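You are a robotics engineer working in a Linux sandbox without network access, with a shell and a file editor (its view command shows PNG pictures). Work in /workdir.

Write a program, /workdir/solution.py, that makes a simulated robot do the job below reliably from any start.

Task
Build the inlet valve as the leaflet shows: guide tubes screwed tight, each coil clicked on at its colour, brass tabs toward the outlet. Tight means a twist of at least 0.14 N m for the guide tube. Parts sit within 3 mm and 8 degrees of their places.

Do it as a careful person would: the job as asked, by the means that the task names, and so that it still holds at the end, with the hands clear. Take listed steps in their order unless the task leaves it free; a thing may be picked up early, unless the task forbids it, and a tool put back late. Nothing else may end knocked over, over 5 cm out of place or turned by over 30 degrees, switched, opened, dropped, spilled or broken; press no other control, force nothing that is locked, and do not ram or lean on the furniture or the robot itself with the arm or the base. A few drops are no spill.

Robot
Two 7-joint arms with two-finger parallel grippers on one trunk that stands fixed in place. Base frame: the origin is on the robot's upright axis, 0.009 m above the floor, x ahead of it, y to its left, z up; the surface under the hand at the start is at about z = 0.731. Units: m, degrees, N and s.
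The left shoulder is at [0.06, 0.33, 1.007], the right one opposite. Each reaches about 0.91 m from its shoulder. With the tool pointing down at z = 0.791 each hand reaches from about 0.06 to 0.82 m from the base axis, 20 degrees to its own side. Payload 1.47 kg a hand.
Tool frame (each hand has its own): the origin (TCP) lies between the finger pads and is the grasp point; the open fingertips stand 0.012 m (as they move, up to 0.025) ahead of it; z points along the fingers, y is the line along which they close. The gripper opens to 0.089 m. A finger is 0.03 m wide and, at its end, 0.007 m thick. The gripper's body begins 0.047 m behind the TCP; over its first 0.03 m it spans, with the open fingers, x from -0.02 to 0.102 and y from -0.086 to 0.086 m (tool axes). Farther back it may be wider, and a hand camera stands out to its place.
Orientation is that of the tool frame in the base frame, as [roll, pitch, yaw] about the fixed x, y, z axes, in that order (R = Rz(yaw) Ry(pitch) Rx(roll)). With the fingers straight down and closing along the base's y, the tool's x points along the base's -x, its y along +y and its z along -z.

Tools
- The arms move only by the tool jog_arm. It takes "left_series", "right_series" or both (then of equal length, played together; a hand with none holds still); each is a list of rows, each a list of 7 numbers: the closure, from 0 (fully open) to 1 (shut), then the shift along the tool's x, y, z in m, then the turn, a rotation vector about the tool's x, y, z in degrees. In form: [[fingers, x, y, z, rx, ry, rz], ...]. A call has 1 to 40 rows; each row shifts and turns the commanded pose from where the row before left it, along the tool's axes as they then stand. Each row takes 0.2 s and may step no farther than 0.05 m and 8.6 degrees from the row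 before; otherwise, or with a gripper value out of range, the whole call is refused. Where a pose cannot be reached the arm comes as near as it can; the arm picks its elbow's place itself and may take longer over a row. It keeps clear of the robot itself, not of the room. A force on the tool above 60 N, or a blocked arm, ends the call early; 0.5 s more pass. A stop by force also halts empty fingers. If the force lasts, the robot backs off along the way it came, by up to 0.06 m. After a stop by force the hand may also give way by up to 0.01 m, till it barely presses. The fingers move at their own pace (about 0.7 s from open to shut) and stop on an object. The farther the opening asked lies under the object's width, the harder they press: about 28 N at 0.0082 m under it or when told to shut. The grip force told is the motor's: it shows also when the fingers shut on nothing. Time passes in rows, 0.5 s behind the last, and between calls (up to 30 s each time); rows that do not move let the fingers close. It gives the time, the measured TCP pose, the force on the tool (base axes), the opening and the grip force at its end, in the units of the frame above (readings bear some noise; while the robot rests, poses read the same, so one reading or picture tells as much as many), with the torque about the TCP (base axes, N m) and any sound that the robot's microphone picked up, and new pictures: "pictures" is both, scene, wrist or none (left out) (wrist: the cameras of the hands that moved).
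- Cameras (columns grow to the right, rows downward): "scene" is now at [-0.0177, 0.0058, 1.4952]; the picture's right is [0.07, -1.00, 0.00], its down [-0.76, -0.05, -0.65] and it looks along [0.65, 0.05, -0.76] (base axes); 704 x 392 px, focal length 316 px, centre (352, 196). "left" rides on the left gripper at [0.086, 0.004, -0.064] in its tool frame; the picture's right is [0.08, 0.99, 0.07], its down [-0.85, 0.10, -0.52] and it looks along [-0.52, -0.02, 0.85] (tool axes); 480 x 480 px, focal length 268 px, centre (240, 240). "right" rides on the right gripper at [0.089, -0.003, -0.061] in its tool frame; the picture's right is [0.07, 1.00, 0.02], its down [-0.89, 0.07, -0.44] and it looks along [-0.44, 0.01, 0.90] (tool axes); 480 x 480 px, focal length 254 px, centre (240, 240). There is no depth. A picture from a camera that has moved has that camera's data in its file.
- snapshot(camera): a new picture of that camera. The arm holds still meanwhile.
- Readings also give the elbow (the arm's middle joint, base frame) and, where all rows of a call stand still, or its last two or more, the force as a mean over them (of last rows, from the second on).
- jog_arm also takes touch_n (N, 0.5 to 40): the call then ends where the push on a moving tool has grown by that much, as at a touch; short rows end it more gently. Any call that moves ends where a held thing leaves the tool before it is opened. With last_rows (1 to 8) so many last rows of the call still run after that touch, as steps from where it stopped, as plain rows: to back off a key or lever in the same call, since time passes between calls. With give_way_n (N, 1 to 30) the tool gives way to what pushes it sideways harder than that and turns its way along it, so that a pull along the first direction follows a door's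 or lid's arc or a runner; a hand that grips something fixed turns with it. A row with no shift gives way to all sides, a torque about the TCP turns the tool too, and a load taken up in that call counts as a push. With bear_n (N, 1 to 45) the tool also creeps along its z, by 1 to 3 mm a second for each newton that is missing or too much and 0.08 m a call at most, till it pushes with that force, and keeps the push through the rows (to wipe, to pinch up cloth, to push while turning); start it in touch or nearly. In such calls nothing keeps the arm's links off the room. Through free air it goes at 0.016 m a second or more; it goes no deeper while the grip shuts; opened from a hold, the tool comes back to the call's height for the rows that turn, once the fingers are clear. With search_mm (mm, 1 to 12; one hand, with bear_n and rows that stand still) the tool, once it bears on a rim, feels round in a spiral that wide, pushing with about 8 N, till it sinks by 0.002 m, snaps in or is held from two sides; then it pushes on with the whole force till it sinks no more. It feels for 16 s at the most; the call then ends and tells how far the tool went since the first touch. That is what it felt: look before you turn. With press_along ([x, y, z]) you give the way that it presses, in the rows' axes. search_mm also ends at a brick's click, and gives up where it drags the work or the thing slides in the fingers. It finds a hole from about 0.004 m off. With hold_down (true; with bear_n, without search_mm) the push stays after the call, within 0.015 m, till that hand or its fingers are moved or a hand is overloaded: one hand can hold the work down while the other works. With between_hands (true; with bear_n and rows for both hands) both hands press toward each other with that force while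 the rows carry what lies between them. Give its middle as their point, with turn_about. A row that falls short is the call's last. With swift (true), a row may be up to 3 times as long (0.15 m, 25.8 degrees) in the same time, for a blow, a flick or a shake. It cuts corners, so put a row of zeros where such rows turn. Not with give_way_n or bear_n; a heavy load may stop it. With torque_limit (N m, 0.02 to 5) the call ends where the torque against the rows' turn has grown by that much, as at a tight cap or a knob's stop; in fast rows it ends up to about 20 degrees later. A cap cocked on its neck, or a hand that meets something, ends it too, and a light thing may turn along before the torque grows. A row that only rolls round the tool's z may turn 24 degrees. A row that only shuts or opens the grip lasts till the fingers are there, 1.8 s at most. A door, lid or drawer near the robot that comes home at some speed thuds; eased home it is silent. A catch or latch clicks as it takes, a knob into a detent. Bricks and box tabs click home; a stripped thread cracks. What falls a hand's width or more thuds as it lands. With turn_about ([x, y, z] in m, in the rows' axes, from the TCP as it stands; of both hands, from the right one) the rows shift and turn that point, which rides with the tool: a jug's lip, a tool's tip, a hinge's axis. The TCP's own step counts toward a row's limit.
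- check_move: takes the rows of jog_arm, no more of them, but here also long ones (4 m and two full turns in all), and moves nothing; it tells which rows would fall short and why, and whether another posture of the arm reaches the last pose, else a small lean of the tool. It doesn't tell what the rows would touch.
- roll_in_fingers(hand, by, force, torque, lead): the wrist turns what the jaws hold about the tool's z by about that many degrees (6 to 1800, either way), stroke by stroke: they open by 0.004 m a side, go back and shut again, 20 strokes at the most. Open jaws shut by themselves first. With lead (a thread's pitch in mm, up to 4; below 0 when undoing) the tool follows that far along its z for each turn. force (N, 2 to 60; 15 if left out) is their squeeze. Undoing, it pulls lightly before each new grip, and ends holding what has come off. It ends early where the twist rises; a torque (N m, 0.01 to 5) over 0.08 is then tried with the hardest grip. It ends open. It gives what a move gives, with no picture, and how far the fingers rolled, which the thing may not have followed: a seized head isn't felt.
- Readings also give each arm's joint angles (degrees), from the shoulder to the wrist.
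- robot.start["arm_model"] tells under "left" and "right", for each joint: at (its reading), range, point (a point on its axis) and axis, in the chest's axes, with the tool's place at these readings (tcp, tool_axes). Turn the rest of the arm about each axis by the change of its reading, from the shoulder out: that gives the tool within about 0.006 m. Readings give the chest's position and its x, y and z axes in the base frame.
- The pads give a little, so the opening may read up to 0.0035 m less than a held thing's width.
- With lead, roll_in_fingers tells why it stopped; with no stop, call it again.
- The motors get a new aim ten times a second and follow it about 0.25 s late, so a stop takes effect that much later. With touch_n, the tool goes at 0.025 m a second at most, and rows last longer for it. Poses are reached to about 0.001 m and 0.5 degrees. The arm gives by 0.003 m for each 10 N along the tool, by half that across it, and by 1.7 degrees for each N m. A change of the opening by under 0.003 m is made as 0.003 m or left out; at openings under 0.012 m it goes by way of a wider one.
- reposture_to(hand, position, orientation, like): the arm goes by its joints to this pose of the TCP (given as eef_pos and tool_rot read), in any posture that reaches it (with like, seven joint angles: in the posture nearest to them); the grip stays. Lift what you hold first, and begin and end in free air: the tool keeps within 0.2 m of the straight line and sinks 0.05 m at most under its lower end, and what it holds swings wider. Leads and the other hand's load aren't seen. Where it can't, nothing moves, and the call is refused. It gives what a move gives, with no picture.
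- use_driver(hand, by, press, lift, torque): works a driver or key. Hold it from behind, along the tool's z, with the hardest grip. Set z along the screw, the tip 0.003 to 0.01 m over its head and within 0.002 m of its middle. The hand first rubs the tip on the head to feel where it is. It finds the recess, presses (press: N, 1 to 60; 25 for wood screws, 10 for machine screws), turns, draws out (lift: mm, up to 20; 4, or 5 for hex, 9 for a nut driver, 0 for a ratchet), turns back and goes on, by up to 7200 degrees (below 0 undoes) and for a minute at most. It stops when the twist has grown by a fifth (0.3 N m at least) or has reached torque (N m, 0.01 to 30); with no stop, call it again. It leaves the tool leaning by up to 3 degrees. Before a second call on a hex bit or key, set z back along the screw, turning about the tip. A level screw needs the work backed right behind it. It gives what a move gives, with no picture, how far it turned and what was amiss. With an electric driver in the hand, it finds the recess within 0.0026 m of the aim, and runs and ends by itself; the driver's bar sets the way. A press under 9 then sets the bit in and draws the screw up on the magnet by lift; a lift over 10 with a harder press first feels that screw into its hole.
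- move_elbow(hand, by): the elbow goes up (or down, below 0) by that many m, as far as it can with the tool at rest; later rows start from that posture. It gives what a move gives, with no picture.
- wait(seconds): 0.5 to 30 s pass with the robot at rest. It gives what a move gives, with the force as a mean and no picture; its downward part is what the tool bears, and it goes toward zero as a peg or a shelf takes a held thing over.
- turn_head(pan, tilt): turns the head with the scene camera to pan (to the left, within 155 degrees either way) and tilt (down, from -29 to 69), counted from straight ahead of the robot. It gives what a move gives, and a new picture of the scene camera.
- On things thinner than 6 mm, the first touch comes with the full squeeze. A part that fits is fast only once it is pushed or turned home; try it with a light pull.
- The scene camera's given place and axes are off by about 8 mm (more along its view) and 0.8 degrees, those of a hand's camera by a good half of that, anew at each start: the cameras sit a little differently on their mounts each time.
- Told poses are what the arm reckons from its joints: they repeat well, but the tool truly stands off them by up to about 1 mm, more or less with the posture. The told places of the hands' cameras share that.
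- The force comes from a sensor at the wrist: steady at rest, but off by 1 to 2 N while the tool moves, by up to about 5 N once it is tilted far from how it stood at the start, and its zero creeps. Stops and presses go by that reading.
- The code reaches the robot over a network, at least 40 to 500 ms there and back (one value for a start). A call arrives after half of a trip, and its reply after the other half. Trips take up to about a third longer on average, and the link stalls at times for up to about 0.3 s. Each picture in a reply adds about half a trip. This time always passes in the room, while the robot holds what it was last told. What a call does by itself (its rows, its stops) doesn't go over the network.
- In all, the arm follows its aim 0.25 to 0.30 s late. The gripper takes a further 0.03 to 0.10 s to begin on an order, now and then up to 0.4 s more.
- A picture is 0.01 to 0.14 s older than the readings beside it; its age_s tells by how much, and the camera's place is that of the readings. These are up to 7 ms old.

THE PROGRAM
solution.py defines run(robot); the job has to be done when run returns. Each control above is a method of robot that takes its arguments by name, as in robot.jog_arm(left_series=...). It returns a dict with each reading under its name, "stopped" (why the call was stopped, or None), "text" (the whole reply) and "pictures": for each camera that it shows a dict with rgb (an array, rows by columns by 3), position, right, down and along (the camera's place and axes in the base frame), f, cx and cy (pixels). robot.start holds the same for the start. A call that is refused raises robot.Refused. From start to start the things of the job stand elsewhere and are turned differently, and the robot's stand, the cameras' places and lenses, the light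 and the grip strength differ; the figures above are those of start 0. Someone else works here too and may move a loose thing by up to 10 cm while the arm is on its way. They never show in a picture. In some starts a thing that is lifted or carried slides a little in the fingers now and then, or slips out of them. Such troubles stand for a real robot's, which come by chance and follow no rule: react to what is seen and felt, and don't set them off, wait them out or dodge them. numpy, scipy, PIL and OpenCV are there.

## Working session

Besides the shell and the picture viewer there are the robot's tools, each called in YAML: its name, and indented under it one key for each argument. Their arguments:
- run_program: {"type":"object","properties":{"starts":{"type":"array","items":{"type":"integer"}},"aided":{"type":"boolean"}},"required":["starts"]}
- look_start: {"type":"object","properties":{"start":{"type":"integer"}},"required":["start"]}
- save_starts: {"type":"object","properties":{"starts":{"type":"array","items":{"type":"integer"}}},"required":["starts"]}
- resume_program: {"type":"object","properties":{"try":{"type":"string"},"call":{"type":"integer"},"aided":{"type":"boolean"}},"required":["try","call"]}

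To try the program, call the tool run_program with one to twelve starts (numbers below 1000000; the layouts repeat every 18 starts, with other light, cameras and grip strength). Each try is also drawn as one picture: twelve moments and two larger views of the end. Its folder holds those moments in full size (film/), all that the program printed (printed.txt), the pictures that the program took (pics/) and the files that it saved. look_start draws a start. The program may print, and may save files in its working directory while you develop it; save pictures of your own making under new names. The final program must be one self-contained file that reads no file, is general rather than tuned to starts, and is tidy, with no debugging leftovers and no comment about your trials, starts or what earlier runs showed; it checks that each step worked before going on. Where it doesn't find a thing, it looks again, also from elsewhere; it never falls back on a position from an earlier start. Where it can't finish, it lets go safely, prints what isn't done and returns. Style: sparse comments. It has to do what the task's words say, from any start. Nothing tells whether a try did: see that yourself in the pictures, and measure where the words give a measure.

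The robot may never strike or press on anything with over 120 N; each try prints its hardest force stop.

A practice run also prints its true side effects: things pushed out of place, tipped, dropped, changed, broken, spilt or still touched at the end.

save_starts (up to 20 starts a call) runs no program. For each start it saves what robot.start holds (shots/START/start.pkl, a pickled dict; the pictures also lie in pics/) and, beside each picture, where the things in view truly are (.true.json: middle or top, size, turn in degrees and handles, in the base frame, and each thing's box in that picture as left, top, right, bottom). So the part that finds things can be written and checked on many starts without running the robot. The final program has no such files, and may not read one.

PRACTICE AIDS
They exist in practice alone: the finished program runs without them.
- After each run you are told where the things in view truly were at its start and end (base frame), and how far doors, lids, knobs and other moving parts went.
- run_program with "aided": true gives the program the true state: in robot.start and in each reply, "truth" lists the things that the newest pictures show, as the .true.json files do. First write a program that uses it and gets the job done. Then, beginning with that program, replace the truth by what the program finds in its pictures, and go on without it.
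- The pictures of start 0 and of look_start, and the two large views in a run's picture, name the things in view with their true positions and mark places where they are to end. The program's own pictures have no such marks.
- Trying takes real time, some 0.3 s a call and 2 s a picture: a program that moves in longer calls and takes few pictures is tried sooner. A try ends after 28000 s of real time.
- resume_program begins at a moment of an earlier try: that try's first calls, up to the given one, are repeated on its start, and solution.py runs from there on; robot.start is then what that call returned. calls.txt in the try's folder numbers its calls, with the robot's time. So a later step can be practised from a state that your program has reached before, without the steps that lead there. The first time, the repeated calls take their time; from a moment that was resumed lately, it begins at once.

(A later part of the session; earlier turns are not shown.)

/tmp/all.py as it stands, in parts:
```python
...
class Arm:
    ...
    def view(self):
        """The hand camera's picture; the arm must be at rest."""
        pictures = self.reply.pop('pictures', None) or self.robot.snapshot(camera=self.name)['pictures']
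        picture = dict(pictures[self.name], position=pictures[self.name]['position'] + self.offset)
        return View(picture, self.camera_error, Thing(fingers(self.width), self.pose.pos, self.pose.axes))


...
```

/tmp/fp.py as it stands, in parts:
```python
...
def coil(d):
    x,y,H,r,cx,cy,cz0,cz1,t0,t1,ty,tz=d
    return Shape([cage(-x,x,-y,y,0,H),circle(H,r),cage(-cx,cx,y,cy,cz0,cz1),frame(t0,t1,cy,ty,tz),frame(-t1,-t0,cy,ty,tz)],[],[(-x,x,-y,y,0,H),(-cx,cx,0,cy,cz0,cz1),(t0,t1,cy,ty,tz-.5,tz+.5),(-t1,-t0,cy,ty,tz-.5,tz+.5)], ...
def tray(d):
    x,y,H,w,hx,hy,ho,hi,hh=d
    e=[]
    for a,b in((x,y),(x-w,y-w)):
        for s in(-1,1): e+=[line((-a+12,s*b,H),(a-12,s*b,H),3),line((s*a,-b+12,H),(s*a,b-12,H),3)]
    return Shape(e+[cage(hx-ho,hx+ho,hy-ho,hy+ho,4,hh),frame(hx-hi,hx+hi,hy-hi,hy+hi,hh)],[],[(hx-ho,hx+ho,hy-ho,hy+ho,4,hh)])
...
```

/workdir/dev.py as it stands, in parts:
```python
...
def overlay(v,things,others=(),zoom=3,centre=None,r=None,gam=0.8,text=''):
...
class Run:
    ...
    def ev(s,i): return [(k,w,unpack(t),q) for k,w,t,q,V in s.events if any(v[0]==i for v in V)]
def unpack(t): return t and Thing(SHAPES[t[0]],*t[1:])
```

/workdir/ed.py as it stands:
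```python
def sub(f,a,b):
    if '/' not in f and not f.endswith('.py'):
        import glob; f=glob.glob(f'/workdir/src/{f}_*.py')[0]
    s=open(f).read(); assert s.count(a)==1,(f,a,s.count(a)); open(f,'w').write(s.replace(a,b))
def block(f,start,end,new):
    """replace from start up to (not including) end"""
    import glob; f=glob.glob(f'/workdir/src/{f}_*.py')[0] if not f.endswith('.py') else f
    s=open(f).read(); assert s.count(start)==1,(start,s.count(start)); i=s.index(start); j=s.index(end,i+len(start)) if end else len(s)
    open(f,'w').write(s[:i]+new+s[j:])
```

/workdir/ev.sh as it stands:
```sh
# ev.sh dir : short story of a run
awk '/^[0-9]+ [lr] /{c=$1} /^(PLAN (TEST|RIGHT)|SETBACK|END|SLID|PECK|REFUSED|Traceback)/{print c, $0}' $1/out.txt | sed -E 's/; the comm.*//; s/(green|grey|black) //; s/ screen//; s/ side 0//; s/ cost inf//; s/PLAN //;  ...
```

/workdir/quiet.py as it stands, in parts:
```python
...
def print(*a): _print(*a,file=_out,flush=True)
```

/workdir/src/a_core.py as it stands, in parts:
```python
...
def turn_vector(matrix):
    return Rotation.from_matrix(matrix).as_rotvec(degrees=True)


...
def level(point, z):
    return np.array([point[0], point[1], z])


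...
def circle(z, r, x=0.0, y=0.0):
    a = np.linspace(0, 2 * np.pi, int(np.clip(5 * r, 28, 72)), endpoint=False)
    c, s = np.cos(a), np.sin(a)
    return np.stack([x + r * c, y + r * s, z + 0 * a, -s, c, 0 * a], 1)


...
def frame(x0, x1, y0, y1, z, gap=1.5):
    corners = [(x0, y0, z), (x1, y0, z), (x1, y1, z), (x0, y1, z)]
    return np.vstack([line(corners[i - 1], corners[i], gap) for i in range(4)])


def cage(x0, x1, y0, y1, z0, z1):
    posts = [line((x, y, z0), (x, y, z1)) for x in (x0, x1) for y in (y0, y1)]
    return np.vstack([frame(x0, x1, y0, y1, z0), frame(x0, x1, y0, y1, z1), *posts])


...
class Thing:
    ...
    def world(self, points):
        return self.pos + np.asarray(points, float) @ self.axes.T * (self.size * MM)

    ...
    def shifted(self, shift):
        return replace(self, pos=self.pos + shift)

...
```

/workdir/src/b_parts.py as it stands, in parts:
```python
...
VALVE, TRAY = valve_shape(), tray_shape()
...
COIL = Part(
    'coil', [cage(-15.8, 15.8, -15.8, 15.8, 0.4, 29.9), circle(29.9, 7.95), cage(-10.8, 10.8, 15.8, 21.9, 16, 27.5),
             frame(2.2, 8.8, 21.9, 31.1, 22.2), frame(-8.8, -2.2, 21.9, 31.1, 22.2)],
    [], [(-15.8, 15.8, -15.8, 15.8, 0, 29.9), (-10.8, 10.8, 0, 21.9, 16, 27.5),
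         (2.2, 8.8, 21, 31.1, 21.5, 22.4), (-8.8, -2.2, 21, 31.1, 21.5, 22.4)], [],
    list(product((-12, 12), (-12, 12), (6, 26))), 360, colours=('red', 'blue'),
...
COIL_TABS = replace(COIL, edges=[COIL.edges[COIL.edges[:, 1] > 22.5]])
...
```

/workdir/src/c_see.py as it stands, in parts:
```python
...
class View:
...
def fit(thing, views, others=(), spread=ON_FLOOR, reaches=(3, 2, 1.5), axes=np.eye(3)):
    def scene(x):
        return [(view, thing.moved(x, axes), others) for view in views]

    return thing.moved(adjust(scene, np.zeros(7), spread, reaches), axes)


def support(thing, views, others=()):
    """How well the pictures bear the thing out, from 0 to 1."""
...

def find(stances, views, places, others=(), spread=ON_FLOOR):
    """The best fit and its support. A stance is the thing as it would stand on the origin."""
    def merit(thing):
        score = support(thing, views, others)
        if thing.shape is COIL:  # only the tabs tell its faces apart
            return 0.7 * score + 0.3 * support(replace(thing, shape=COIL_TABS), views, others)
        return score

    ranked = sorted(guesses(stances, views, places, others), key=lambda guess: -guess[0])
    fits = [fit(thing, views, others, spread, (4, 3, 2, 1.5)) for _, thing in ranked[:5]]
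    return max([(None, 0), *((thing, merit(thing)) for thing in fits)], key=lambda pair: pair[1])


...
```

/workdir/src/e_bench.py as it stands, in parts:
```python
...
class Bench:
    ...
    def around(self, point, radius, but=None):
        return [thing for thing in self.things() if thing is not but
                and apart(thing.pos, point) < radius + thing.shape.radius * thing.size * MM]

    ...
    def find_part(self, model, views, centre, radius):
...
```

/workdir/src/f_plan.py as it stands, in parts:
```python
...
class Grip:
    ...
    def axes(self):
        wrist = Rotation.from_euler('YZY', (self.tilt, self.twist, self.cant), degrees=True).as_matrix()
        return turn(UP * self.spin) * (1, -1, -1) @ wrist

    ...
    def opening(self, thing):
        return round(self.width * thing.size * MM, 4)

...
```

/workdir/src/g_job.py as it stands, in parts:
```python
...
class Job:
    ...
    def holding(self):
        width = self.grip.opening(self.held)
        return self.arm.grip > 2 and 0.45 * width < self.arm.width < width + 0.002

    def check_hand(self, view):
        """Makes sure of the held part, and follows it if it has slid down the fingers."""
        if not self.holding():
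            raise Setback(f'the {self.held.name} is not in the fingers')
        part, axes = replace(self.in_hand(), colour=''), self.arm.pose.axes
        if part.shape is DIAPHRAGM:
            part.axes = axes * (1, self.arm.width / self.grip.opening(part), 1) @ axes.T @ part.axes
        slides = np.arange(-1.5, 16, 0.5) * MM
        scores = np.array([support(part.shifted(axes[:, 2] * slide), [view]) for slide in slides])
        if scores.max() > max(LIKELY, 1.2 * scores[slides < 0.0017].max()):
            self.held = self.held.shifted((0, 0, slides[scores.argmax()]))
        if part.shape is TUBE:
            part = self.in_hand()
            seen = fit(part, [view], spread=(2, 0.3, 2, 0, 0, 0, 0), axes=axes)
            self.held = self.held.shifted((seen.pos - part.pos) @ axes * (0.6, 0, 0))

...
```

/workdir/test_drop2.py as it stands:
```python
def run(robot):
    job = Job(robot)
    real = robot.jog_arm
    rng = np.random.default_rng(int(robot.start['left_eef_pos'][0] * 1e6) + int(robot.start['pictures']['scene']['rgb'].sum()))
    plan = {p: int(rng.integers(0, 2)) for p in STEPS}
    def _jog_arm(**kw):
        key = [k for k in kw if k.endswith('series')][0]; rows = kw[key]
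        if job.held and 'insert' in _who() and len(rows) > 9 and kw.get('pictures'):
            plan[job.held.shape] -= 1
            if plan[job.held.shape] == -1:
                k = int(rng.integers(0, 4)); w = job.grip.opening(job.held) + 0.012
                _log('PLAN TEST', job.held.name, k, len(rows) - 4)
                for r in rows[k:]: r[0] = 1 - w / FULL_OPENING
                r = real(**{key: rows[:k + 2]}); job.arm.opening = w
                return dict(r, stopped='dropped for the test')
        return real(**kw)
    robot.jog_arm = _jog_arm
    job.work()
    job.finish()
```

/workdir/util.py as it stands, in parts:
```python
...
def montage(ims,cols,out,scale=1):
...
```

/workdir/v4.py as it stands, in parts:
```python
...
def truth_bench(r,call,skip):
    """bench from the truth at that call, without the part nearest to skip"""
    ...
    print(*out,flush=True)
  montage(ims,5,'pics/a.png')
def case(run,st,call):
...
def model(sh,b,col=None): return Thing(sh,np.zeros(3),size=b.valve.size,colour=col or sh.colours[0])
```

run_program:
  starts: [165,153,152,145,141]
  aided: true

```text
start 165: the program ran to its end; ended at 1669 s after 430 calls; force stops 0; side effects: none; picture: runs/034_start165/film.png
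truly, at the start (base frame, m): inlet valve body middle [0.682, -0.101, 0.764], turned -96.0 degrees; diaphragm middle [0.668, 0.244, 0.754], turned 121.0 degrees; plunger middle [0.638, 0.202, 0.759], turned -70.0 degrees; filter screen middle [0.658, 0.127, 0.757], turned 153.0 degrees; diaphragm middle [0.623, -0.329, 0.754], turned -64.0 degrees; plunger middle [0.646, -0.419, 0.759], turned 28.0 degrees; filter screen middle [0.666, -0.461, 0.757], turned 172.0 degrees; guide tube middle [0.73, 0.253, 0.773], turned 79.0 degrees; red coil middle [0.737, -0.398, 0.76], turned -51.0 degrees; guide tube middle [0.667, -0.288, 0.773], turned 56.0 degrees; blue coil middle [0.746, 0.171, 0.76], turned -157.0 degrees
truly, at the end (base frame, m): inlet valve body middle [0.681, -0.101, 0.764], turned -96.0 degrees; filter screen middle [0.642, -0.136, 0.778], turned -95.0 degrees; filter screen middle [0.65, -0.059, 0.778], turned -96.0 degrees; guide tube middle [0.707, -0.065, 0.81], turned 106.0 degrees; red coil middle [0.715, -0.066, 0.819], turned -96.0 degrees; guide tube middle [0.699, -0.143, 0.81], turned 150.0 degrees; blue coil middle [0.706, -0.143, 0.819], turned -96.0 degrees; beige parts tray middle [0.679, -0.368, 0.748], turned -49.0 degrees; white parts tray middle [0.704, 0.202, 0.748], turned -97.0 degrees

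start 153: the program ran to its end; ended at 1770 s after 513 calls; force stops 0; side effects: none; picture: runs/034_start153/film.png
truly, at the start (base frame, m): inlet valve body middle [0.653, 0.105, 0.765], turned -82.0 degrees; diaphragm middle [0.607, 0.415, 0.756], turned 158.0 degrees; plunger middle [0.61, 0.381, 0.76], turned 169.0 degrees; filter screen middle [0.609, 0.323, 0.758], turned 143.0 degrees; diaphragm middle [0.591, -0.178, 0.756], turned -34.0 degrees; plunger middle [0.588, -0.245, 0.76], turned 28.0 degrees; filter screen middle [0.585, -0.296, 0.758], turned 133.0 degrees; guide tube middle [0.701, 0.413, 0.774], turned 100.0 degrees; red coil middle [0.697, 0.315, 0.761], turned 170.0 degrees; guide tube middle [0.695, -0.222, 0.774], turned -162.0 degrees; blue coil middle [0.636, -0.294, 0.761], turned 77.0 degrees
truly, at the end (base frame, m): inlet valve body middle [0.653, 0.105, 0.765], turned -82.0 degrees; filter screen middle [0.623, 0.061, 0.779], turned 102.0 degrees; filter screen middle [0.613, 0.138, 0.779], turned 108.0 degrees; guide tube middle [0.68, 0.07, 0.81], turned -69.0 degrees; red coil middle [0.676, 0.147, 0.819], turned -82.0 degrees; guide tube middle [0.669, 0.146, 0.81], turned 90.0 degrees; blue coil middle [0.687, 0.071, 0.819], turned -82.0 degrees; white parts tray middle [0.649, 0.366, 0.749], turned -94.0 degrees; beige parts tray middle [0.635, -0.24, 0.749], turned -106.0 degrees

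start 152: the program ran to its end; ended at 1152 s after 322 calls; force stops 0; side effects: none; picture: runs/034_start152/film.png
truly, at the start (base frame, m): inlet valve body middle [0.614, 0.133, 0.763], turned -108.0 degrees; diaphragm middle [0.478, 0.423, 0.753], turned -61.0 degrees; plunger middle [0.528, 0.344, 0.757], turned 169.0 degrees; filter screen middle [0.526, 0.316, 0.755], turned 133.0 degrees; diaphragm middle [0.602, -0.14, 0.753], turned -12.0 degrees; plunger middle [0.563, -0.193, 0.757], turned 101.0 degrees; filter screen middle [0.523, -0.229, 0.755], turned 63.0 degrees; guide tube middle [0.585, 0.448, 0.772], turned -111.0 degrees; red coil middle [0.63, 0.375, 0.758], turned 131.0 degrees; guide tube middle [0.674, -0.207, 0.772], turned 124.0 degrees; blue coil middle [0.63, -0.262, 0.758], turned 111.0 degrees; white parts tray middle [0.567, 0.39, 0.746], turned -63.0 degrees; beige parts tray middle [0.611, -0.212, 0.746], turned -128.0 degrees
truly, at the end (base frame, m): inlet valve body middle [0.614, 0.133, 0.763], turned -108.0 degrees; filter screen middle [0.591, 0.183, 0.778], turned -108.0 degrees; filter screen middle [0.565, 0.105, 0.778], turned 72.0 degrees; guide tube middle [0.649, 0.165, 0.811], turned -161.0 degrees; red coil middle [0.656, 0.162, 0.821], turned -108.0 degrees; guide tube middle [0.623, 0.086, 0.811], turned 126.0 degrees; blue coil middle [0.631, 0.084, 0.821], turned -108.0 degrees; white parts tray middle [0.567, 0.39, 0.746], turned -63.0 degrees; beige parts tray middle [0.611, -0.212, 0.746], turned -128.0 degrees

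start 145: the program ran to its end; ended at 1586 s after 519 calls; force stops 0; side effects: none; picture: runs/034_start145/film.png
truly, at the start (base frame, m): inlet valve body middle [0.642, -0.012, 0.761], turned -35.0 degrees; diaphragm middle [0.535, 0.324, 0.751], turned -53.0 degrees; plunger middle [0.561, 0.227, 0.755], turned -106.0 degrees; filter screen middle [0.562, 0.178, 0.753], turned 147.0 degrees; diaphragm middle [0.597, -0.253, 0.751], turned -115.0 degrees; plunger middle [0.627, -0.306, 0.755], turned 171.0 degrees; filter screen middle [0.607, -0.377, 0.753], turned 1.0 degrees; guide tube middle [0.648, 0.286, 0.77], turned -101.0 degrees; red coil middle [0.703, -0.355, 0.756], turned 102.0 degrees; guide tube middle [0.682, -0.265, 0.77], turned -130.0 degrees; blue coil middle [0.627, 0.194, 0.756], turned 121.0 degrees; beige parts tray middle [0.658, -0.306, 0.744], turned -84.0 degrees; white parts tray middle [0.59, 0.246, 0.744], turned -86.0 degrees
truly, at the end (base frame, m): inlet valve body middle [0.641, -0.013, 0.761], turned -35.0 degrees; guide tube middle [0.621, 0.028, 0.808], turned 16.0 degrees; red coil middle [0.626, 0.034, 0.817], turned -35.0 degrees; guide tube middle [0.687, -0.018, 0.808], turned 49.0 degrees; blue coil middle [0.683, -0.024, 0.817], turned -35.0 degrees; white parts tray middle [0.59, 0.246, 0.744], turned -86.0 degrees; beige parts tray middle [0.658, -0.306, 0.744], turned -84.0 degrees
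Giving up: the work does not get on.
Not done: the coil on the COLD side.

start 141: the program ran to its end; ended at 1165 s after 270 calls; force stops 0; side effects: none; picture: runs/034_start141/film.png
truly, at the start (base frame, m): inlet valve body middle [0.661, 0.141, 0.77], turned -49.0 degrees; diaphragm middle [0.598, 0.456, 0.759], turned -13.0 degrees; plunger middle [0.601, 0.42, 0.764], turned 42.0 degrees; filter screen middle [0.632, 0.349, 0.762], turned 169.0 degrees; diaphragm middle [0.589, -0.133, 0.759], turned 31.0 degrees; plunger middle [0.654, -0.18, 0.764], turned 58.0 degrees; filter screen middle [0.683, -0.225, 0.762], turned -78.0 degrees; guide tube middle [0.682, 0.511, 0.779], turned -178.0 degrees; red coil middle [0.737, -0.183, 0.765], turned 164.0 degrees; guide tube middle [0.695, -0.073, 0.779], turned 173.0 degrees; blue coil middle [0.724, 0.4, 0.765], turned 102.0 degrees; beige parts tray middle [0.678, -0.168, 0.753], turned -60.0 degrees
truly, at the end (base frame, m): inlet valve body middle [0.661, 0.141, 0.77], turned -49.0 degrees; diaphragm middle [0.487, 0.003, 0.756], turned -123.0 degrees; diaphragm middle [0.589, -0.133, 0.759], turned 31.0 degrees; plunger middle [0.654, -0.18, 0.764], turned 58.0 degrees; guide tube middle [0.683, 0.511, 0.779], turned -178.0 degrees; red coil middle [0.737, -0.183, 0.765], turned 164.0 degrees; guide tube middle [0.695, -0.073, 0.779], turned 173.0 degrees; blue coil middle [0.725, 0.4, 0.765], turned 102.0 degrees; white parts tray middle [0.659, 0.444, 0.753], turned -58.0 degrees; beige parts tray middle [0.678, -0.168, 0.753], turned -60.0 degrees
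Giving up: the black diaphragm is not in the fingers.
Not done: the diaphragm on the HOT side.
Not done: the diaphragm on the COLD side.
Not done: the plunger on the HOT side.
Not done: the plunger on the COLD side.
Not done: the guide tube on the HOT side.
Not done: the guide tube on the COLD side.
Not done: the coil on the HOT side.
Not done: the coil on the COLD side.
```

```bash
cd /workdir && for s in 145 141; do echo == $s; bash ev.sh runs/034_start$s 100 | awk '{k=$0; sub(/^[0-9]+ /,"",k); if(k!=p) print; p=k}' | tac | sed '/TEST/q' | tac | head -11; done; echo == 153; bash ev.sh runs/034_start153 80 | grep -v RIGHT | head -12;  grep -E "(INS|SUP.*(sits|knocked)).*filter" runs/034_start153/out.txt | sed -E 's/^ *//; s/\S*\.(sits|knocked)\S*/\1/; s/green filter screen//' | cut -c1-90 | head -8; sed -n '/TEST blue/,$p' runs/034_start145/out.txt | grep -E "FIND.*coil" | head -8 | sed 's/recover.scan.take_stock.account_for.//' | cut -c1-140
```

```text
== 145
301 TEST blue coil 2 10
342 ! the coil does not click on
519 END [('coil', 1)] 210 MB
== 141
130 TEST diaphragm 3 12
138 RIGHT diaphragm left tilt -109 scant 3 lean 0@-22 > 0@-0 ptilt 109>109
142 ! the diaphragm is not in the fingers
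149 RIGHT diaphragm left tilt -108 scant 6 lean 29@65 > 29@0 ptilt 108>108
165 RIGHT diaphragm left tilt -55 scant 3 lean 55@3 > 35@0 ptilt 110>20
169 ! the diaphragm is not in the fingers
177 RIGHT diaphragm left tilt -55 scant 3 lean 55@3 > 35@0 ptilt 110>20
181 ! the diaphragm is not in the fingers
189 RIGHT diaphragm left tilt -54 scant 3 lean 55@2 > 35@0 ptilt 109>19
193 ! the diaphragm is not in the fingers
201 RIGHT diaphragm left tilt -55 scant 3 lean 55@2 > 35@0 ptilt 110>20
== 153
59 TEST filter 1 14
116 TEST diaphragm 0 12
168 TEST plunger 0 10
228 PECK plunger [0.3 -0.0 20.8]
236 PECK plunger [0.0 0.3 20.4]
242 PECK plunger [1.1 0.8 20.1]
317 TEST guide tube 3 9
372 PECK guide tube [0.8 -0.0 18.9]
456 SLID blue coil 3.0
467 TEST blue coil 2 16
477 ! the blue coil is not in the fingers
487 SLID blue coil 3.0
INS  [0.4 -0.1 0.1] dT [0.1 -0.1 -1.7] -0.2 Ttilt 1
SUP sits  0.55 [623.0 61.3 766.0] dT [0.0 -0.7 -1.3] 1.7
INS  [0.8 0.5 0.2] dT [-0.3 -0.5 -1.3] 0.2 Ttilt 1
SUP sits  0.55 [612.4 137.3 766.4] dT [-0.6 -1.7 -0.9] -1.2
SUP knocked  0.48 [622.9 61.7 765.5] dT [-0.1 -0.3 -1.8] -0.2
SUP knocked  0.50 [612.5 137.6 765.5] dT [-0.5 -1.4 -1.8] -0.2
    FIND find_part blue coil 0.47 [386.3 93.3 735.7] tilt 0 s 1.025 dT [-15.4 1.0 -0.9] -0.0 Ttilt 180 0.9s
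    FIND find_part blue coil 0.46 [402.5 91.9 751.3] tilt 87 s 1.025 dT [-6.1 7.7 0.4] -108.2 Ttilt 180 1.2s
    FIND find_part.find_askew blue coil 0.47 [386.3 93.4 735.7] tilt 0 s 1.025 dT [-15.4 1.0 -1.0] -0.0 Ttilt 180 6.8s
    FIND find_part.find_askew blue coil 0.47 [401.7 92.2 750.2] tilt 86 s 1.025 dT [-7.0 8.0 -0.5] -103.2 Ttilt 180 6.7s
```

```bash
cd /workdir && sed -n '/^165 /,/^170 /p' runs/034_start141/out.txt | grep -v FIND | sed -E 's/ j \[[^]]*\]//' | cut -c1-150; cat > v15.py <<'E'
from v4 import *
r=Run(34,153); last=None
for i,(n,k,c) in enumerate(r.calls):
    if isinstance(c,str) or not c.get('truth'): continue
    y=[round(x['yaw']) for x in c['truth'] if 'filter' in x['name'] and abs(x['centre'][1]-0.138)<.01 and x['centre'][2]<.782]
    if y and y!=last: print(i,y,end=' '); last=y
print()
r=Run(34,145); ims=[]
w,t,q,V=[(w,unpack(t),q,V) for k,w,t,q,V in r.events if k=='find' and t and t[0]=='coil' and V[0][0]>301][0]
vs=[r.view(v[0]) for v in V]
flip=replace(t,pos=t.world((0,0,29.9)),axes=t.axes*(1,-1,-1)); flip=fit(flip,vs)
for x in (t,flip): print(round(support(x,vs),2),round(support(replace(x,shape=COIL_TABS),vs),2))
ims=[overlay(v,[t],zoom=3,centre=t.middle,r=45) for v in vs]
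r=Run(34,141)
for i in (166,168):
    for k,w,t,q in r.ev(i)[-1:]: ims.append(overlay(r.view(i),[t],zoom=2,centre=t.middle,r=67))
montage(ims,5,'pics/a.png')
E
rm -f pics/a.png; python v15.py | cut -c1-300
```

```text
165 l fetch.views_of.look.go 715.1 [476.7 -26.2 850.7] F [-0.2 0.1 -0.1] Tz 0.04 w 88.9 0.0
PLAN RIGHT black diaphragm left side 0 tilt -55 scant 3 cost inf lean 55@3 > 35@0 ptilt 110>20 0.1s
166 l fetch.pick.go 727.0 [474.2 11.5 844.3] F [0.1 0.8 0.3] Tz -0.07 w 26.6 0.1
    FIT fetch.pick.confirm black diaphragm d [-0.2 -0.3 0.0] [-0.0 -0.0 0.7] 0.35 0.35 
    SUP fetch.pick.confirm black diaphragm 0.35 [496.9 -4.6 758.2] dT [-0.9 -0.4 -1.2] Ttilt 107
167 l fetch.pick.go 728.7 [473.5 11.4 813.1] F [0.5 1.0 0.6] Tz -0.11 w 26.6 0.0
168 l fetch.pick.feel 732.1 [473.6 11.1 772.8] F [0.4 0.6 0.4] Tz -0.05 w 26.6 0.0
    FIT fetch.pick.confirm black diaphragm d [0.1 0.7 0.0] [0.0 0.0 -0.8] 0.27 0.43 
    SUP fetch.pick.confirm black diaphragm 0.43 [497.0 -3.9 758.2] dT [-0.8 0.4 -1.2] Ttilt 107
169 l fetch.pick 733.8 [473.6 11.2 772.8] F [0.5 0.7 0.4] Tz -0.08 w 21.6 27.8
SETBACK fetch.pick the black diaphragm is not in the fingers
170 l recover.back_off 735.1 [473.6 11.2 772.7] F [0.3 0.5 0.5] Tz -0.04 w 27.4 0.1
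109 [98] 261 [99] 277 [98] 378 [108] 
0.65 0.03
0.67 0.49
```

View /workdir/pics/a.png

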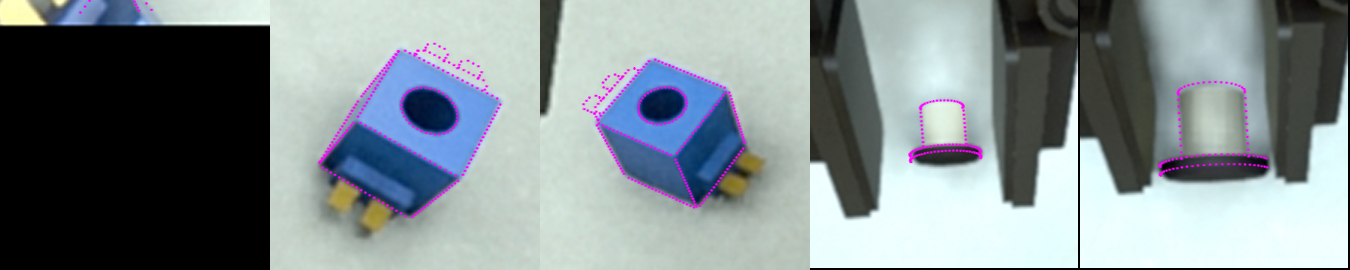

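```bash
cd /workdir && cat > p16.py <<'E'
from ed import *
sub('c',"""    def merit(thing):
        score = support(thing, views, others)
        if thing.shape is COIL:  # only the tabs tell its faces apart
            return 0.7 * score + 0.3 * support(replace(thing, shape=COIL_TABS), views, others)
        return score
""","""    def merit(thing):
        score = support(thing, views, others)
        if thing.shape is COIL:
            return 0.7 * score + 0.3 * support(replace(thing, shape=COIL_TABS), views, others)
        return score
""")
sub('c',"""    return max([(None, 0), *((thing, merit""","""    if fits and fits[0].shape is COIL:  # nearly a cube: only the tabs tell its faces apart
        fits.append(fit(max(tumbles(max(fits, key=merit)), key=merit), views, others, spread))
    return max([(None, 0), *((thing, merit""")
sub('c',"""def find(stances, views""","""def tumbles(thing):
    for rotation in Rotation.create_group('O').as_matrix():
        tumbled = replace(thing, axes=thing.axes @ rotation)
        yield tumbled.shifted(thing.middle - tumbled.middle)


def find(stances, views""")
sub('b',"""    'coil', [cage(-15.8, 15.8, -15.8, 15.8, 0.4, 29.9), circle(29.9, 7.95), cage(-10.8, 10.8, 15.8, 21.9, 16, 27.5),
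             frame(2.2""","""    'coil', [cage(-15.8, 15.8, -15.8, 15.8, 0.4, 29.9), cage(-10.8, 10.8, 15.8, 21.9, 16, 27.5),
             circle(0.4, 7.95), circle(29.9, 7.95),
             frame(2.2""")
sub('g',"""        width = self.grip.opening(self.held)
        return self.arm.grip > 2 and 0.45 * width < self.arm.width < width + 0.002
""","""        width, slack = self.grip.opening(self.held), 0.008 if self.move.thing.fallen else 0.002
        return self.arm.grip > 2 and 0.45 * width < self.arm.width < width + slack
""")
sub('g',"(1, self.arm.width / self.grip.opening(part), 1)","(1, min(self.arm.width / self.grip.opening(part), 1), 1)")
E
python p16.py; sed -i 's/circle(0.4, 7.95)/circle(0, 7.95)/' src/b_parts.py; cat > v16.py <<'E'
from v4 import *
r=Run(34,153)
for i,(n,k,c) in enumerate(r.calls):
    if isinstance(c,str) or not c.get('truth') or not 300<i<400: continue
    y=[round(x['yaw']) for x in c['truth'] if 'filter' in x['name']]
    if y and c.get('pictures'): print(i,*y,end=' | ')
print()
n=0
for d in sorted(glob.glob('runs/03[04]_*')+glob.glob('runs/029_*')):
    if not os.path.exists(d+'/log.pkl'): continue
    r=Run(d); seen=set()
    for k,w,t,q,V in r.events:
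        if k=='find' and t and t[0]=='coil' and q>.3 and V[-1][0]>250 and V[-1][0] not in seen and len(seen)<2:
            call=V[-1][0]; seen.add(call); t=unpack(t); b,T=truth_bench(r,call,''); b.loose=[x for x in b.loose if x.shape is TRAY or x.shape is COIL and x.colour!=t.colour]
            x=[x for x in T if t.name in x['name']]
            if not x: continue
            s,q=b.find_part(model(COIL,b,t.colour),[r.view(v[0]) for v in V],t.middle,0.04)
            print(d[-3:],f"{q:.2f} {norm(s.world((0,7.5,15))-x[0]['centre'])*1000:.0f}mm {s.tilt:.0f}/{x[0]['tilt']}",end=' | ',flush=True)
E
timeout 570 python v16.py | cut -c1-700; sed -n '/^37[2-8] /p' runs/034_start153/out.txt | sed -E 's/ j \[[^]]*\]//' | cut -c1-100
```

```text
303 98 98 | 306 98 98 | 310 98 98 | 312 98 98 | 315 98 98 | 320 98 98 | 321 98 98 | 322 98 98 | 323 98 98 | 324 98 98 | 325 98 98 | 327 98 98 | 328 98 98 | 329 98 98 | 330 98 98 | 332 98 98 | 335 98 98 | 339 98 98 | 340 98 98 | 341 98 98 | 342 98 98 | 344 98 98 | 345 98 98 | 346 98 98 | 347 98 98 | 349 98 98 | 352 98 98 | 356 98 98 | 357 98 98 | 358 98 98 | 359 98 98 | 361 98 98 | 363 98 98 | 366 98 98 | 373 98 98 | 380 102 108 | 381 102 108 | 
128 0.65 1mm 90/90 | 128 0.52 1mm 90/90 | 129 0.59 0mm 1/0 | 131 0.54 1mm 90/90 | 131 0.50 1mm 90/90 | 139 0.68 1mm 1/0 | 123 0.58 1mm 91/90 | 123 0.51 17mm 90/90 | 126 0.61 0mm 89/90 | 126 0.52 1mm 91/90 | 132 0.52 1mm 1/0 | 145 0.69 1mm 180/180 | 152 0.46 2mm 90/90 | 152 0.54 1mm 89/90 | 153 0.69 2mm 1/0 | 153 0.67 1mm 0/0 | 165 0.63 1mm 0/0 | 
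372 l deliver.insert.feel 1363.8 [668.2 145.6 844.0] F [-0.2 -0.2 -0.7] Tz 0.01 w 22.4 16.2
373 l deliver.insert.go 1366.1 [667.5 145.3 884.2] F [0.0 -0.1 -0.6] Tz 0.01 w 22.4 16.5
374 l deliver.insert.go 1368.5 [667.4 145.1 857.0] F [-0.2 -0.1 -0.7] Tz 0.0 w 22.4 16.4
375 l deliver.insert.centre 1369.8 [668.4 145.2 857.0] F [-0.4 0.0 -0.8] Tz 0.01 w 22.4 16.3
376 l deliver.insert.centre 1371.1 [669.1 145.8 857.2] F [-0.4 -0.2 -0.6] Tz 0.01 w 22.4 17.2
377 l deliver.insert.centre 1372.5 [669.1 145.4 857.3] F [-0.3 -0.2 -0.7] Tz 0.01 w 22.4 16.6
378 l deliver.insert.feel 1378.0 [669.1 144.7 828.8] F [-0.9 -0.3 2.2] Tz 0.02 w 22.7 16.6 stopped i
```

```bash
cd /workdir && cat > v17.py <<'E'
from v4 import *
r=Run(30,123); seen=[]
for k,w,t,q,V in r.events:
    if k=='find' and t and t[0]=='coil' and q>.3 and V[-1][0]>250 and V[-1][0] not in [s[0] for s in seen]: seen.append((V[-1][0],unpack(t),V))
call,t,V=seen[1]; b,T=truth_bench(r,call,''); b.loose=[x for x in b.loose if x.shape is TRAY]; vs=[r.view(v[0]) for v in V]
x=[x for x in T if t.name in x['name']][0]
s,q=b.find_part(model(COIL,b,t.colour),vs,t.middle,0.04); O=b.around(t.middle,.14)
rows=[]
for u in tumbles(s):
    f=fit(u,vs,O,(5,5,2,1,1,10,0)); rows.append([round(v,2) for v in (support(replace(u,shape=COIL_TABS),vs,O),support(u,vs,O),support(replace(f,shape=COIL_TABS),vs,O),support(f,vs,O),norm(f.world((0,7.5,15))-x['centre'])*1000)])
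print(q,*[' '.join(map(str,a)) for a in sorted(rows,key=lambda a:-.3*a[2]-.7*a[3])[:4]],sep='\n')
print([round(float(q),2) for k,w,t,q,V in r.events if k=='find' and V[-1][0]==call])
montage([overlay(v,[s],zoom=3,centre=s.middle,r=42) for v in vs],3,'pics/a.png')
E
rm -f pics/a.png; python v17.py | cut -c1-200
```

```text
0.506238694340921
0.0 0.64 0.0 0.67 16.68
0.0 0.65 0.0 0.65 16.77
0.21 0.52 0.21 0.52 1.24
0.1 0.46 0.17 0.48 1.14
[0.27, 0.31, 0.28, 0.31]
```

View /workdir/pics/a.png

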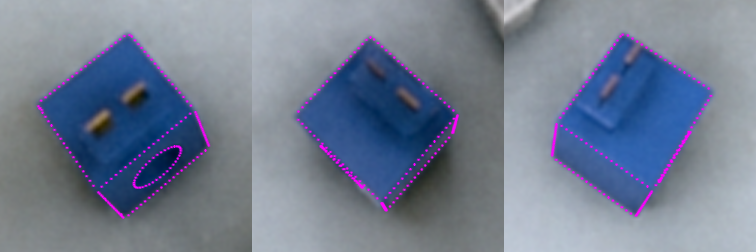

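```bash
cd /workdir && cat > p17.py <<'E'
from ed import *
sub('c',"""def tumbles(thing):
    for rotation in Rotation.create_group('O').as_matrix():
        tumbled = replace(thing, axes=thing.axes @ rotation)
        yield tumbled.shifted(thing.middle - tumbled.middle)
""",'''def tumbles(coil):
    """The coil with its faces swapped in every way that keeps the tabs out of the floor."""
    for rotation in Rotation.create_group('O').as_matrix():
        tumbled = replace(coil, axes=coil.axes @ rotation)
        if tumbled.axes[2, 1] > -0.5:
            yield tumbled.shifted(coil.middle - tumbled.middle)
''')
sub('b',"""             circle(0, 7.95), circle(29.9, 7.95),
             frame(2.2, 8.8, 21.9, 31.1, 22.2), frame(-8.8, -2.2, 21.9, 31.1, 22.2)],""","""             circle(0, 7.95), circle(29.9, 7.95), *(frame(x, x + 6.6, 21.9, 31.1, 22.2) for x in (2.2, -8.8))],""")
E
python p17.py; sed -i '2,7d' v16.py; timeout 400 python v16.py | cut -c1-700; echo; cat > v18.py <<'E'
from v4 import *
for d in sorted(glob.glob('runs/031_*')):
    r=Run(d); tray=None
    for k,w,t,q,V in r.events:
        if V[-1][0]>40: break
        if k=='find' and t and t[0]=='tray' and q>.35: tray=unpack(t)
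        if k=='find' and t and t[0]=='coil' and q>.35 and not unpack(t).fallen:
            t=unpack(t); b=Bench(Thing(VALVE,level((.65,tray.pos[1]-np.sign(tray.pos[1]-.05)*.3),tray.pos[2]),size=t.size)); b.loose=[tray]
            s,q2=b.find_part(model(COIL,b,t.colour),[r.view(v[0]) for v in V],tray.pos,0.14)
            print(f"{q2:.2f} {norm(s.pos-t.pos)*1000:.1f}mm {norm(turn_vector(s.axes.T@t.axes)):.0f}",end=' | ',flush=True)
E
timeout 170 python v18.py | cut -c1-500
```

```text
128 0.65 1mm 90/90 | 128 0.52 1mm 90/90 | 129 0.59 0mm 1/0 | 131 0.54 1mm 90/90 | 131 0.50 1mm 90/90 | 139 0.68 1mm 1/0 | 123 0.58 1mm 91/90 | 123 0.48 1mm 90/90 | 126 0.61 0mm 89/90 | 126 0.52 1mm 91/90 | 132 0.52 1mm 1/0 | 145 0.69 1mm 180/180 | 152 0.46 2mm 90/90 | 152 0.54 1mm 90/90 | 153 0.69 2mm 1/0 | 153 0.67 1mm 0/0 | 165 0.63 1mm 0/0 | 

0.63 0.2mm 1 | 0.66 0.8mm 1 | 0.56 0.8mm 0 | 0.58 0.9mm 0 | 0.65 0.6mm 0 | 0.64 0.6mm 1 | 0.63 0.3mm 0 | 0.57 0.4mm 0 | 0.61 0.9mm 0 | 0.64 0.3mm 1 | 0.64 0.5mm 1 | 0.62 0.6mm 1 | 0.55 0.1mm 0 | 0.60 0.5mm 0 | 0.66 0.9mm 0 | 0.67 0.7mm 1 | 0.60 0.0mm 0 | 0.65 0.6mm 0 | 0.64 0.6mm 0 | 0.64 0.6mm 0 | 
```

```bash
cd /workdir && awk 'length>120{print FILENAME":"FNR": "length}' src/*.py; rm -rf src_v35; cp -r src src_v35; cat src/*.py test_drop2.py wrap.py > solution.py; python -c "import solution"
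```

```text
(no output)
```

run_program:
  starts: [145,141,158]
  aided: true

```text
start 145: the program ran to its end; ended at 1477 s after 403 calls; force stops 0; side effects: none; picture: runs/035_start145/film.png
truly, at the start (base frame, m): inlet valve body middle [0.642, -0.012, 0.761], turned -35.0 degrees; diaphragm middle [0.535, 0.324, 0.751], turned -53.0 degrees; plunger middle [0.561, 0.227, 0.755], turned -106.0 degrees; filter screen middle [0.562, 0.178, 0.753], turned 147.0 degrees; diaphragm middle [0.597, -0.253, 0.751], turned -115.0 degrees; plunger middle [0.627, -0.306, 0.755], turned 171.0 degrees; filter screen middle [0.607, -0.377, 0.753], turned 1.0 degrees; guide tube middle [0.648, 0.286, 0.77], turned -101.0 degrees; red coil middle [0.703, -0.355, 0.756], turned 102.0 degrees; guide tube middle [0.682, -0.265, 0.77], turned -130.0 degrees; blue coil middle [0.627, 0.194, 0.756], turned 121.0 degrees; beige parts tray middle [0.658, -0.306, 0.744], turned -84.0 degrees; white parts tray middle [0.59, 0.246, 0.744], turned -86.0 degrees
truly, at the end (base frame, m): inlet valve body middle [0.642, -0.012, 0.761], turned -35.0 degrees; filter screen middle [0.588, -0.02, 0.775], turned 145.0 degrees; guide tube middle [0.622, 0.029, 0.808], turned 13.0 degrees; red coil middle [0.626, 0.035, 0.817], turned -35.0 degrees; guide tube middle [0.687, -0.017, 0.808], turned 55.0 degrees; blue coil middle [0.692, -0.01, 0.817], turned -35.0 degrees; white parts tray middle [0.59, 0.246, 0.744], turned -86.0 degrees; beige parts tray middle [0.658, -0.306, 0.744], turned -84.0 degrees

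start 141: the program ran to its end; ended at 1916 s after 530 calls; force stops 0; side effects: none; picture: runs/035_start141/film.png
truly, at the start (base frame, m): inlet valve body middle [0.661, 0.141, 0.77], turned -49.0 degrees; diaphragm middle [0.598, 0.456, 0.759], turned -13.0 degrees; plunger middle [0.601, 0.42, 0.764], turned 42.0 degrees; filter screen middle [0.632, 0.349, 0.762], turned 169.0 degrees; diaphragm middle [0.589, -0.133, 0.759], turned 31.0 degrees; plunger middle [0.654, -0.18, 0.764], turned 58.0 degrees; filter screen middle [0.683, -0.225, 0.762], turned -78.0 degrees; guide tube middle [0.682, 0.511, 0.779], turned -178.0 degrees; red coil middle [0.737, -0.183, 0.765], turned 164.0 degrees; guide tube middle [0.695, -0.073, 0.779], turned 173.0 degrees; blue coil middle [0.724, 0.4, 0.765], turned 102.0 degrees; beige parts tray middle [0.678, -0.168, 0.753], turned -60.0 degrees
truly, at the end (base frame, m): inlet valve body middle [0.661, 0.141, 0.77], turned -49.0 degrees; filter screen middle [0.659, 0.086, 0.784], turned 131.0 degrees; filter screen middle [0.606, 0.147, 0.784], turned -49.0 degrees; guide tube middle [0.705, 0.125, 0.818], turned -149.0 degrees; red coil middle [0.658, 0.192, 0.828], turned -49.0 degrees; guide tube middle [0.652, 0.187, 0.818], turned -80.0 degrees; blue coil middle [0.711, 0.13, 0.828], turned -49.0 degrees; white parts tray middle [0.659, 0.444, 0.753], turned -58.0 degrees; beige parts tray middle [0.679, -0.168, 0.753], turned -60.0 degrees

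start 158: the program ran to its end; ended at 1144 s after 256 calls; force stops 0; side effects: none; picture: runs/035_start158/film.png
truly, at the start (base frame, m): inlet valve body middle [0.616, 0.019, 0.768], turned -115.0 degrees; diaphragm middle [0.673, 0.291, 0.759], turned 88.0 degrees; plunger middle [0.678, 0.22, 0.763], turned 111.0 degrees; filter screen middle [0.673, 0.195, 0.761], turned -67.0 degrees; diaphragm middle [0.642, -0.193, 0.759], turned 64.0 degrees; plunger middle [0.621, -0.288, 0.763], turned 43.0 degrees; filter screen middle [0.606, -0.316, 0.761], turned -116.0 degrees; guide tube middle [0.75, 0.273, 0.776], turned -15.0 degrees; red coil middle [0.711, -0.325, 0.764], turned 17.0 degrees; guide tube middle [0.718, -0.207, 0.776], turned -83.0 degrees; blue coil middle [0.749, 0.186, 0.764], turned -149.0 degrees; beige parts tray middle [0.673, -0.264, 0.752], turned -89.0 degrees
truly, at the end (base frame, m): inlet valve body middle [0.616, 0.019, 0.768], turned -115.0 degrees; diaphragm middle [0.651, 0.043, 0.793], turned 147.0 degrees; plunger middle [0.652, 0.043, 0.806], turned 102.0 degrees; filter screen middle [0.57, -0.001, 0.781], turned -115.0 degrees; diaphragm middle [0.62, -0.024, 0.793], turned 11.0 degrees; plunger middle [0.603, -0.288, 0.754], turned 96.0 degrees; filter screen middle [0.601, 0.067, 0.781], turned -115.0 degrees; guide tube middle [0.75, 0.273, 0.776], turned -15.0 degrees; red coil middle [0.71, -0.325, 0.764], turned 17.0 degrees; guide tube middle [0.718, -0.206, 0.776], turned -83.0 degrees; blue coil middle [0.749, 0.186, 0.764], turned -149.0 degrees; beige parts tray middle [0.672, -0.263, 0.752], turned -89.0 degrees; white parts tray middle [0.704, 0.235, 0.752], turned -87.0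 degrees
Giving up: the work does not get on.
Not done: the plunger on the COLD side.
Not done: the guide tube on the HOT side.
Not done: the guide tube on the COLD side.
Not done: the coil on the HOT side.
Not done: the coil on the COLD side.
```

```bash
cd /workdir && ls && wc -l src/*.py && bash ev.sh runs/035_start158 2>&1 | cut -c1-220 | tail -40
```

```text
dev.py
dist.py
e1.py
e2.py
e3.py
e4.py
e5.py
e6.py
ed.py
elb.py
ev.sh
final_v1.py
o0.txt
o1.txt
old
p1.py
p10.py
p11.py
p12.py
p13.py
p14.py
p15.py
p16.py
p17.py
p2.py
p3.py
p4.py
p5.py
p6.py
p7.py
p8.py
p9.py
pics
quiet.py
res.py
runs
shots
solution.py
src
src_v18
src_v24
src_v26
src_v28
src_v35
st.py
start0
summ.py
t1.py
t2.py
t3.py
test_close.py
test_drop.py
test_drop2.py
test_fall.py
tr.py
util.py
v1.py
v10.py
v11.py
v12.py
v13.py
v14.py
v15.py
v16.py
v17.py
v18.py
v2.py
v3.py
v4.py
v5.py
v6.py
v7.py
v8.py
v9.py
wrap.py
x1.py
x2.py
x3.py
x4.py
x5.py
  210 src/a_core.py
  120 src/b_parts.py
  224 src/c_see.py
  171 src/d_arm.py
  204 src/e_bench.py
  237 src/f_plan.py
  461 src/g_job.py
 1627 total
40 TEST filter 0 13
75 TEST diaphragm 1 10
83 RIGHT diaphragm left tilt -110 scant 0 lean 0@-82 > 0@0 ptilt 110>110
101 RIGHT diaphragm left tilt -55 scant 3 lean 55@0 > 35@-19 ptilt 110>20
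109 SLID diaphragm 6.0
161 TEST plunger 1 10
169 RIGHT plunger right tilt -90 scant 6 lean 22@13 > 22@-40 ptilt 90>90
173 ! the plunger is not in the fingers
180 ! no way to get at the plunger
187 ! no way to get at the plunger
194 ! no way to get at the plunger
201 RIGHT plunger right tilt -90 scant 6 lean 22@13 > 22@-40 ptilt 90>90
205 ! the plunger is not in the fingers
212 ! no way to get at the plunger
219 ! no way to get at the plunger
226 ! no way to get at the plunger
233 RIGHT plunger right tilt -90 scant 6 lean 22@16 > 22@-40 ptilt 90>90
238 ! the plunger is not in the fingers
245 RIGHT plunger right tilt -88 scant 6 lean 22@7 > 22@-40 ptilt 88>88
250 ! the plunger is not in the fingers
256 END [('plunger', 1), ('guide tube', -1), ('guide tube', 1), ('coil', -1), ('coil', 1)] 212 MB
```

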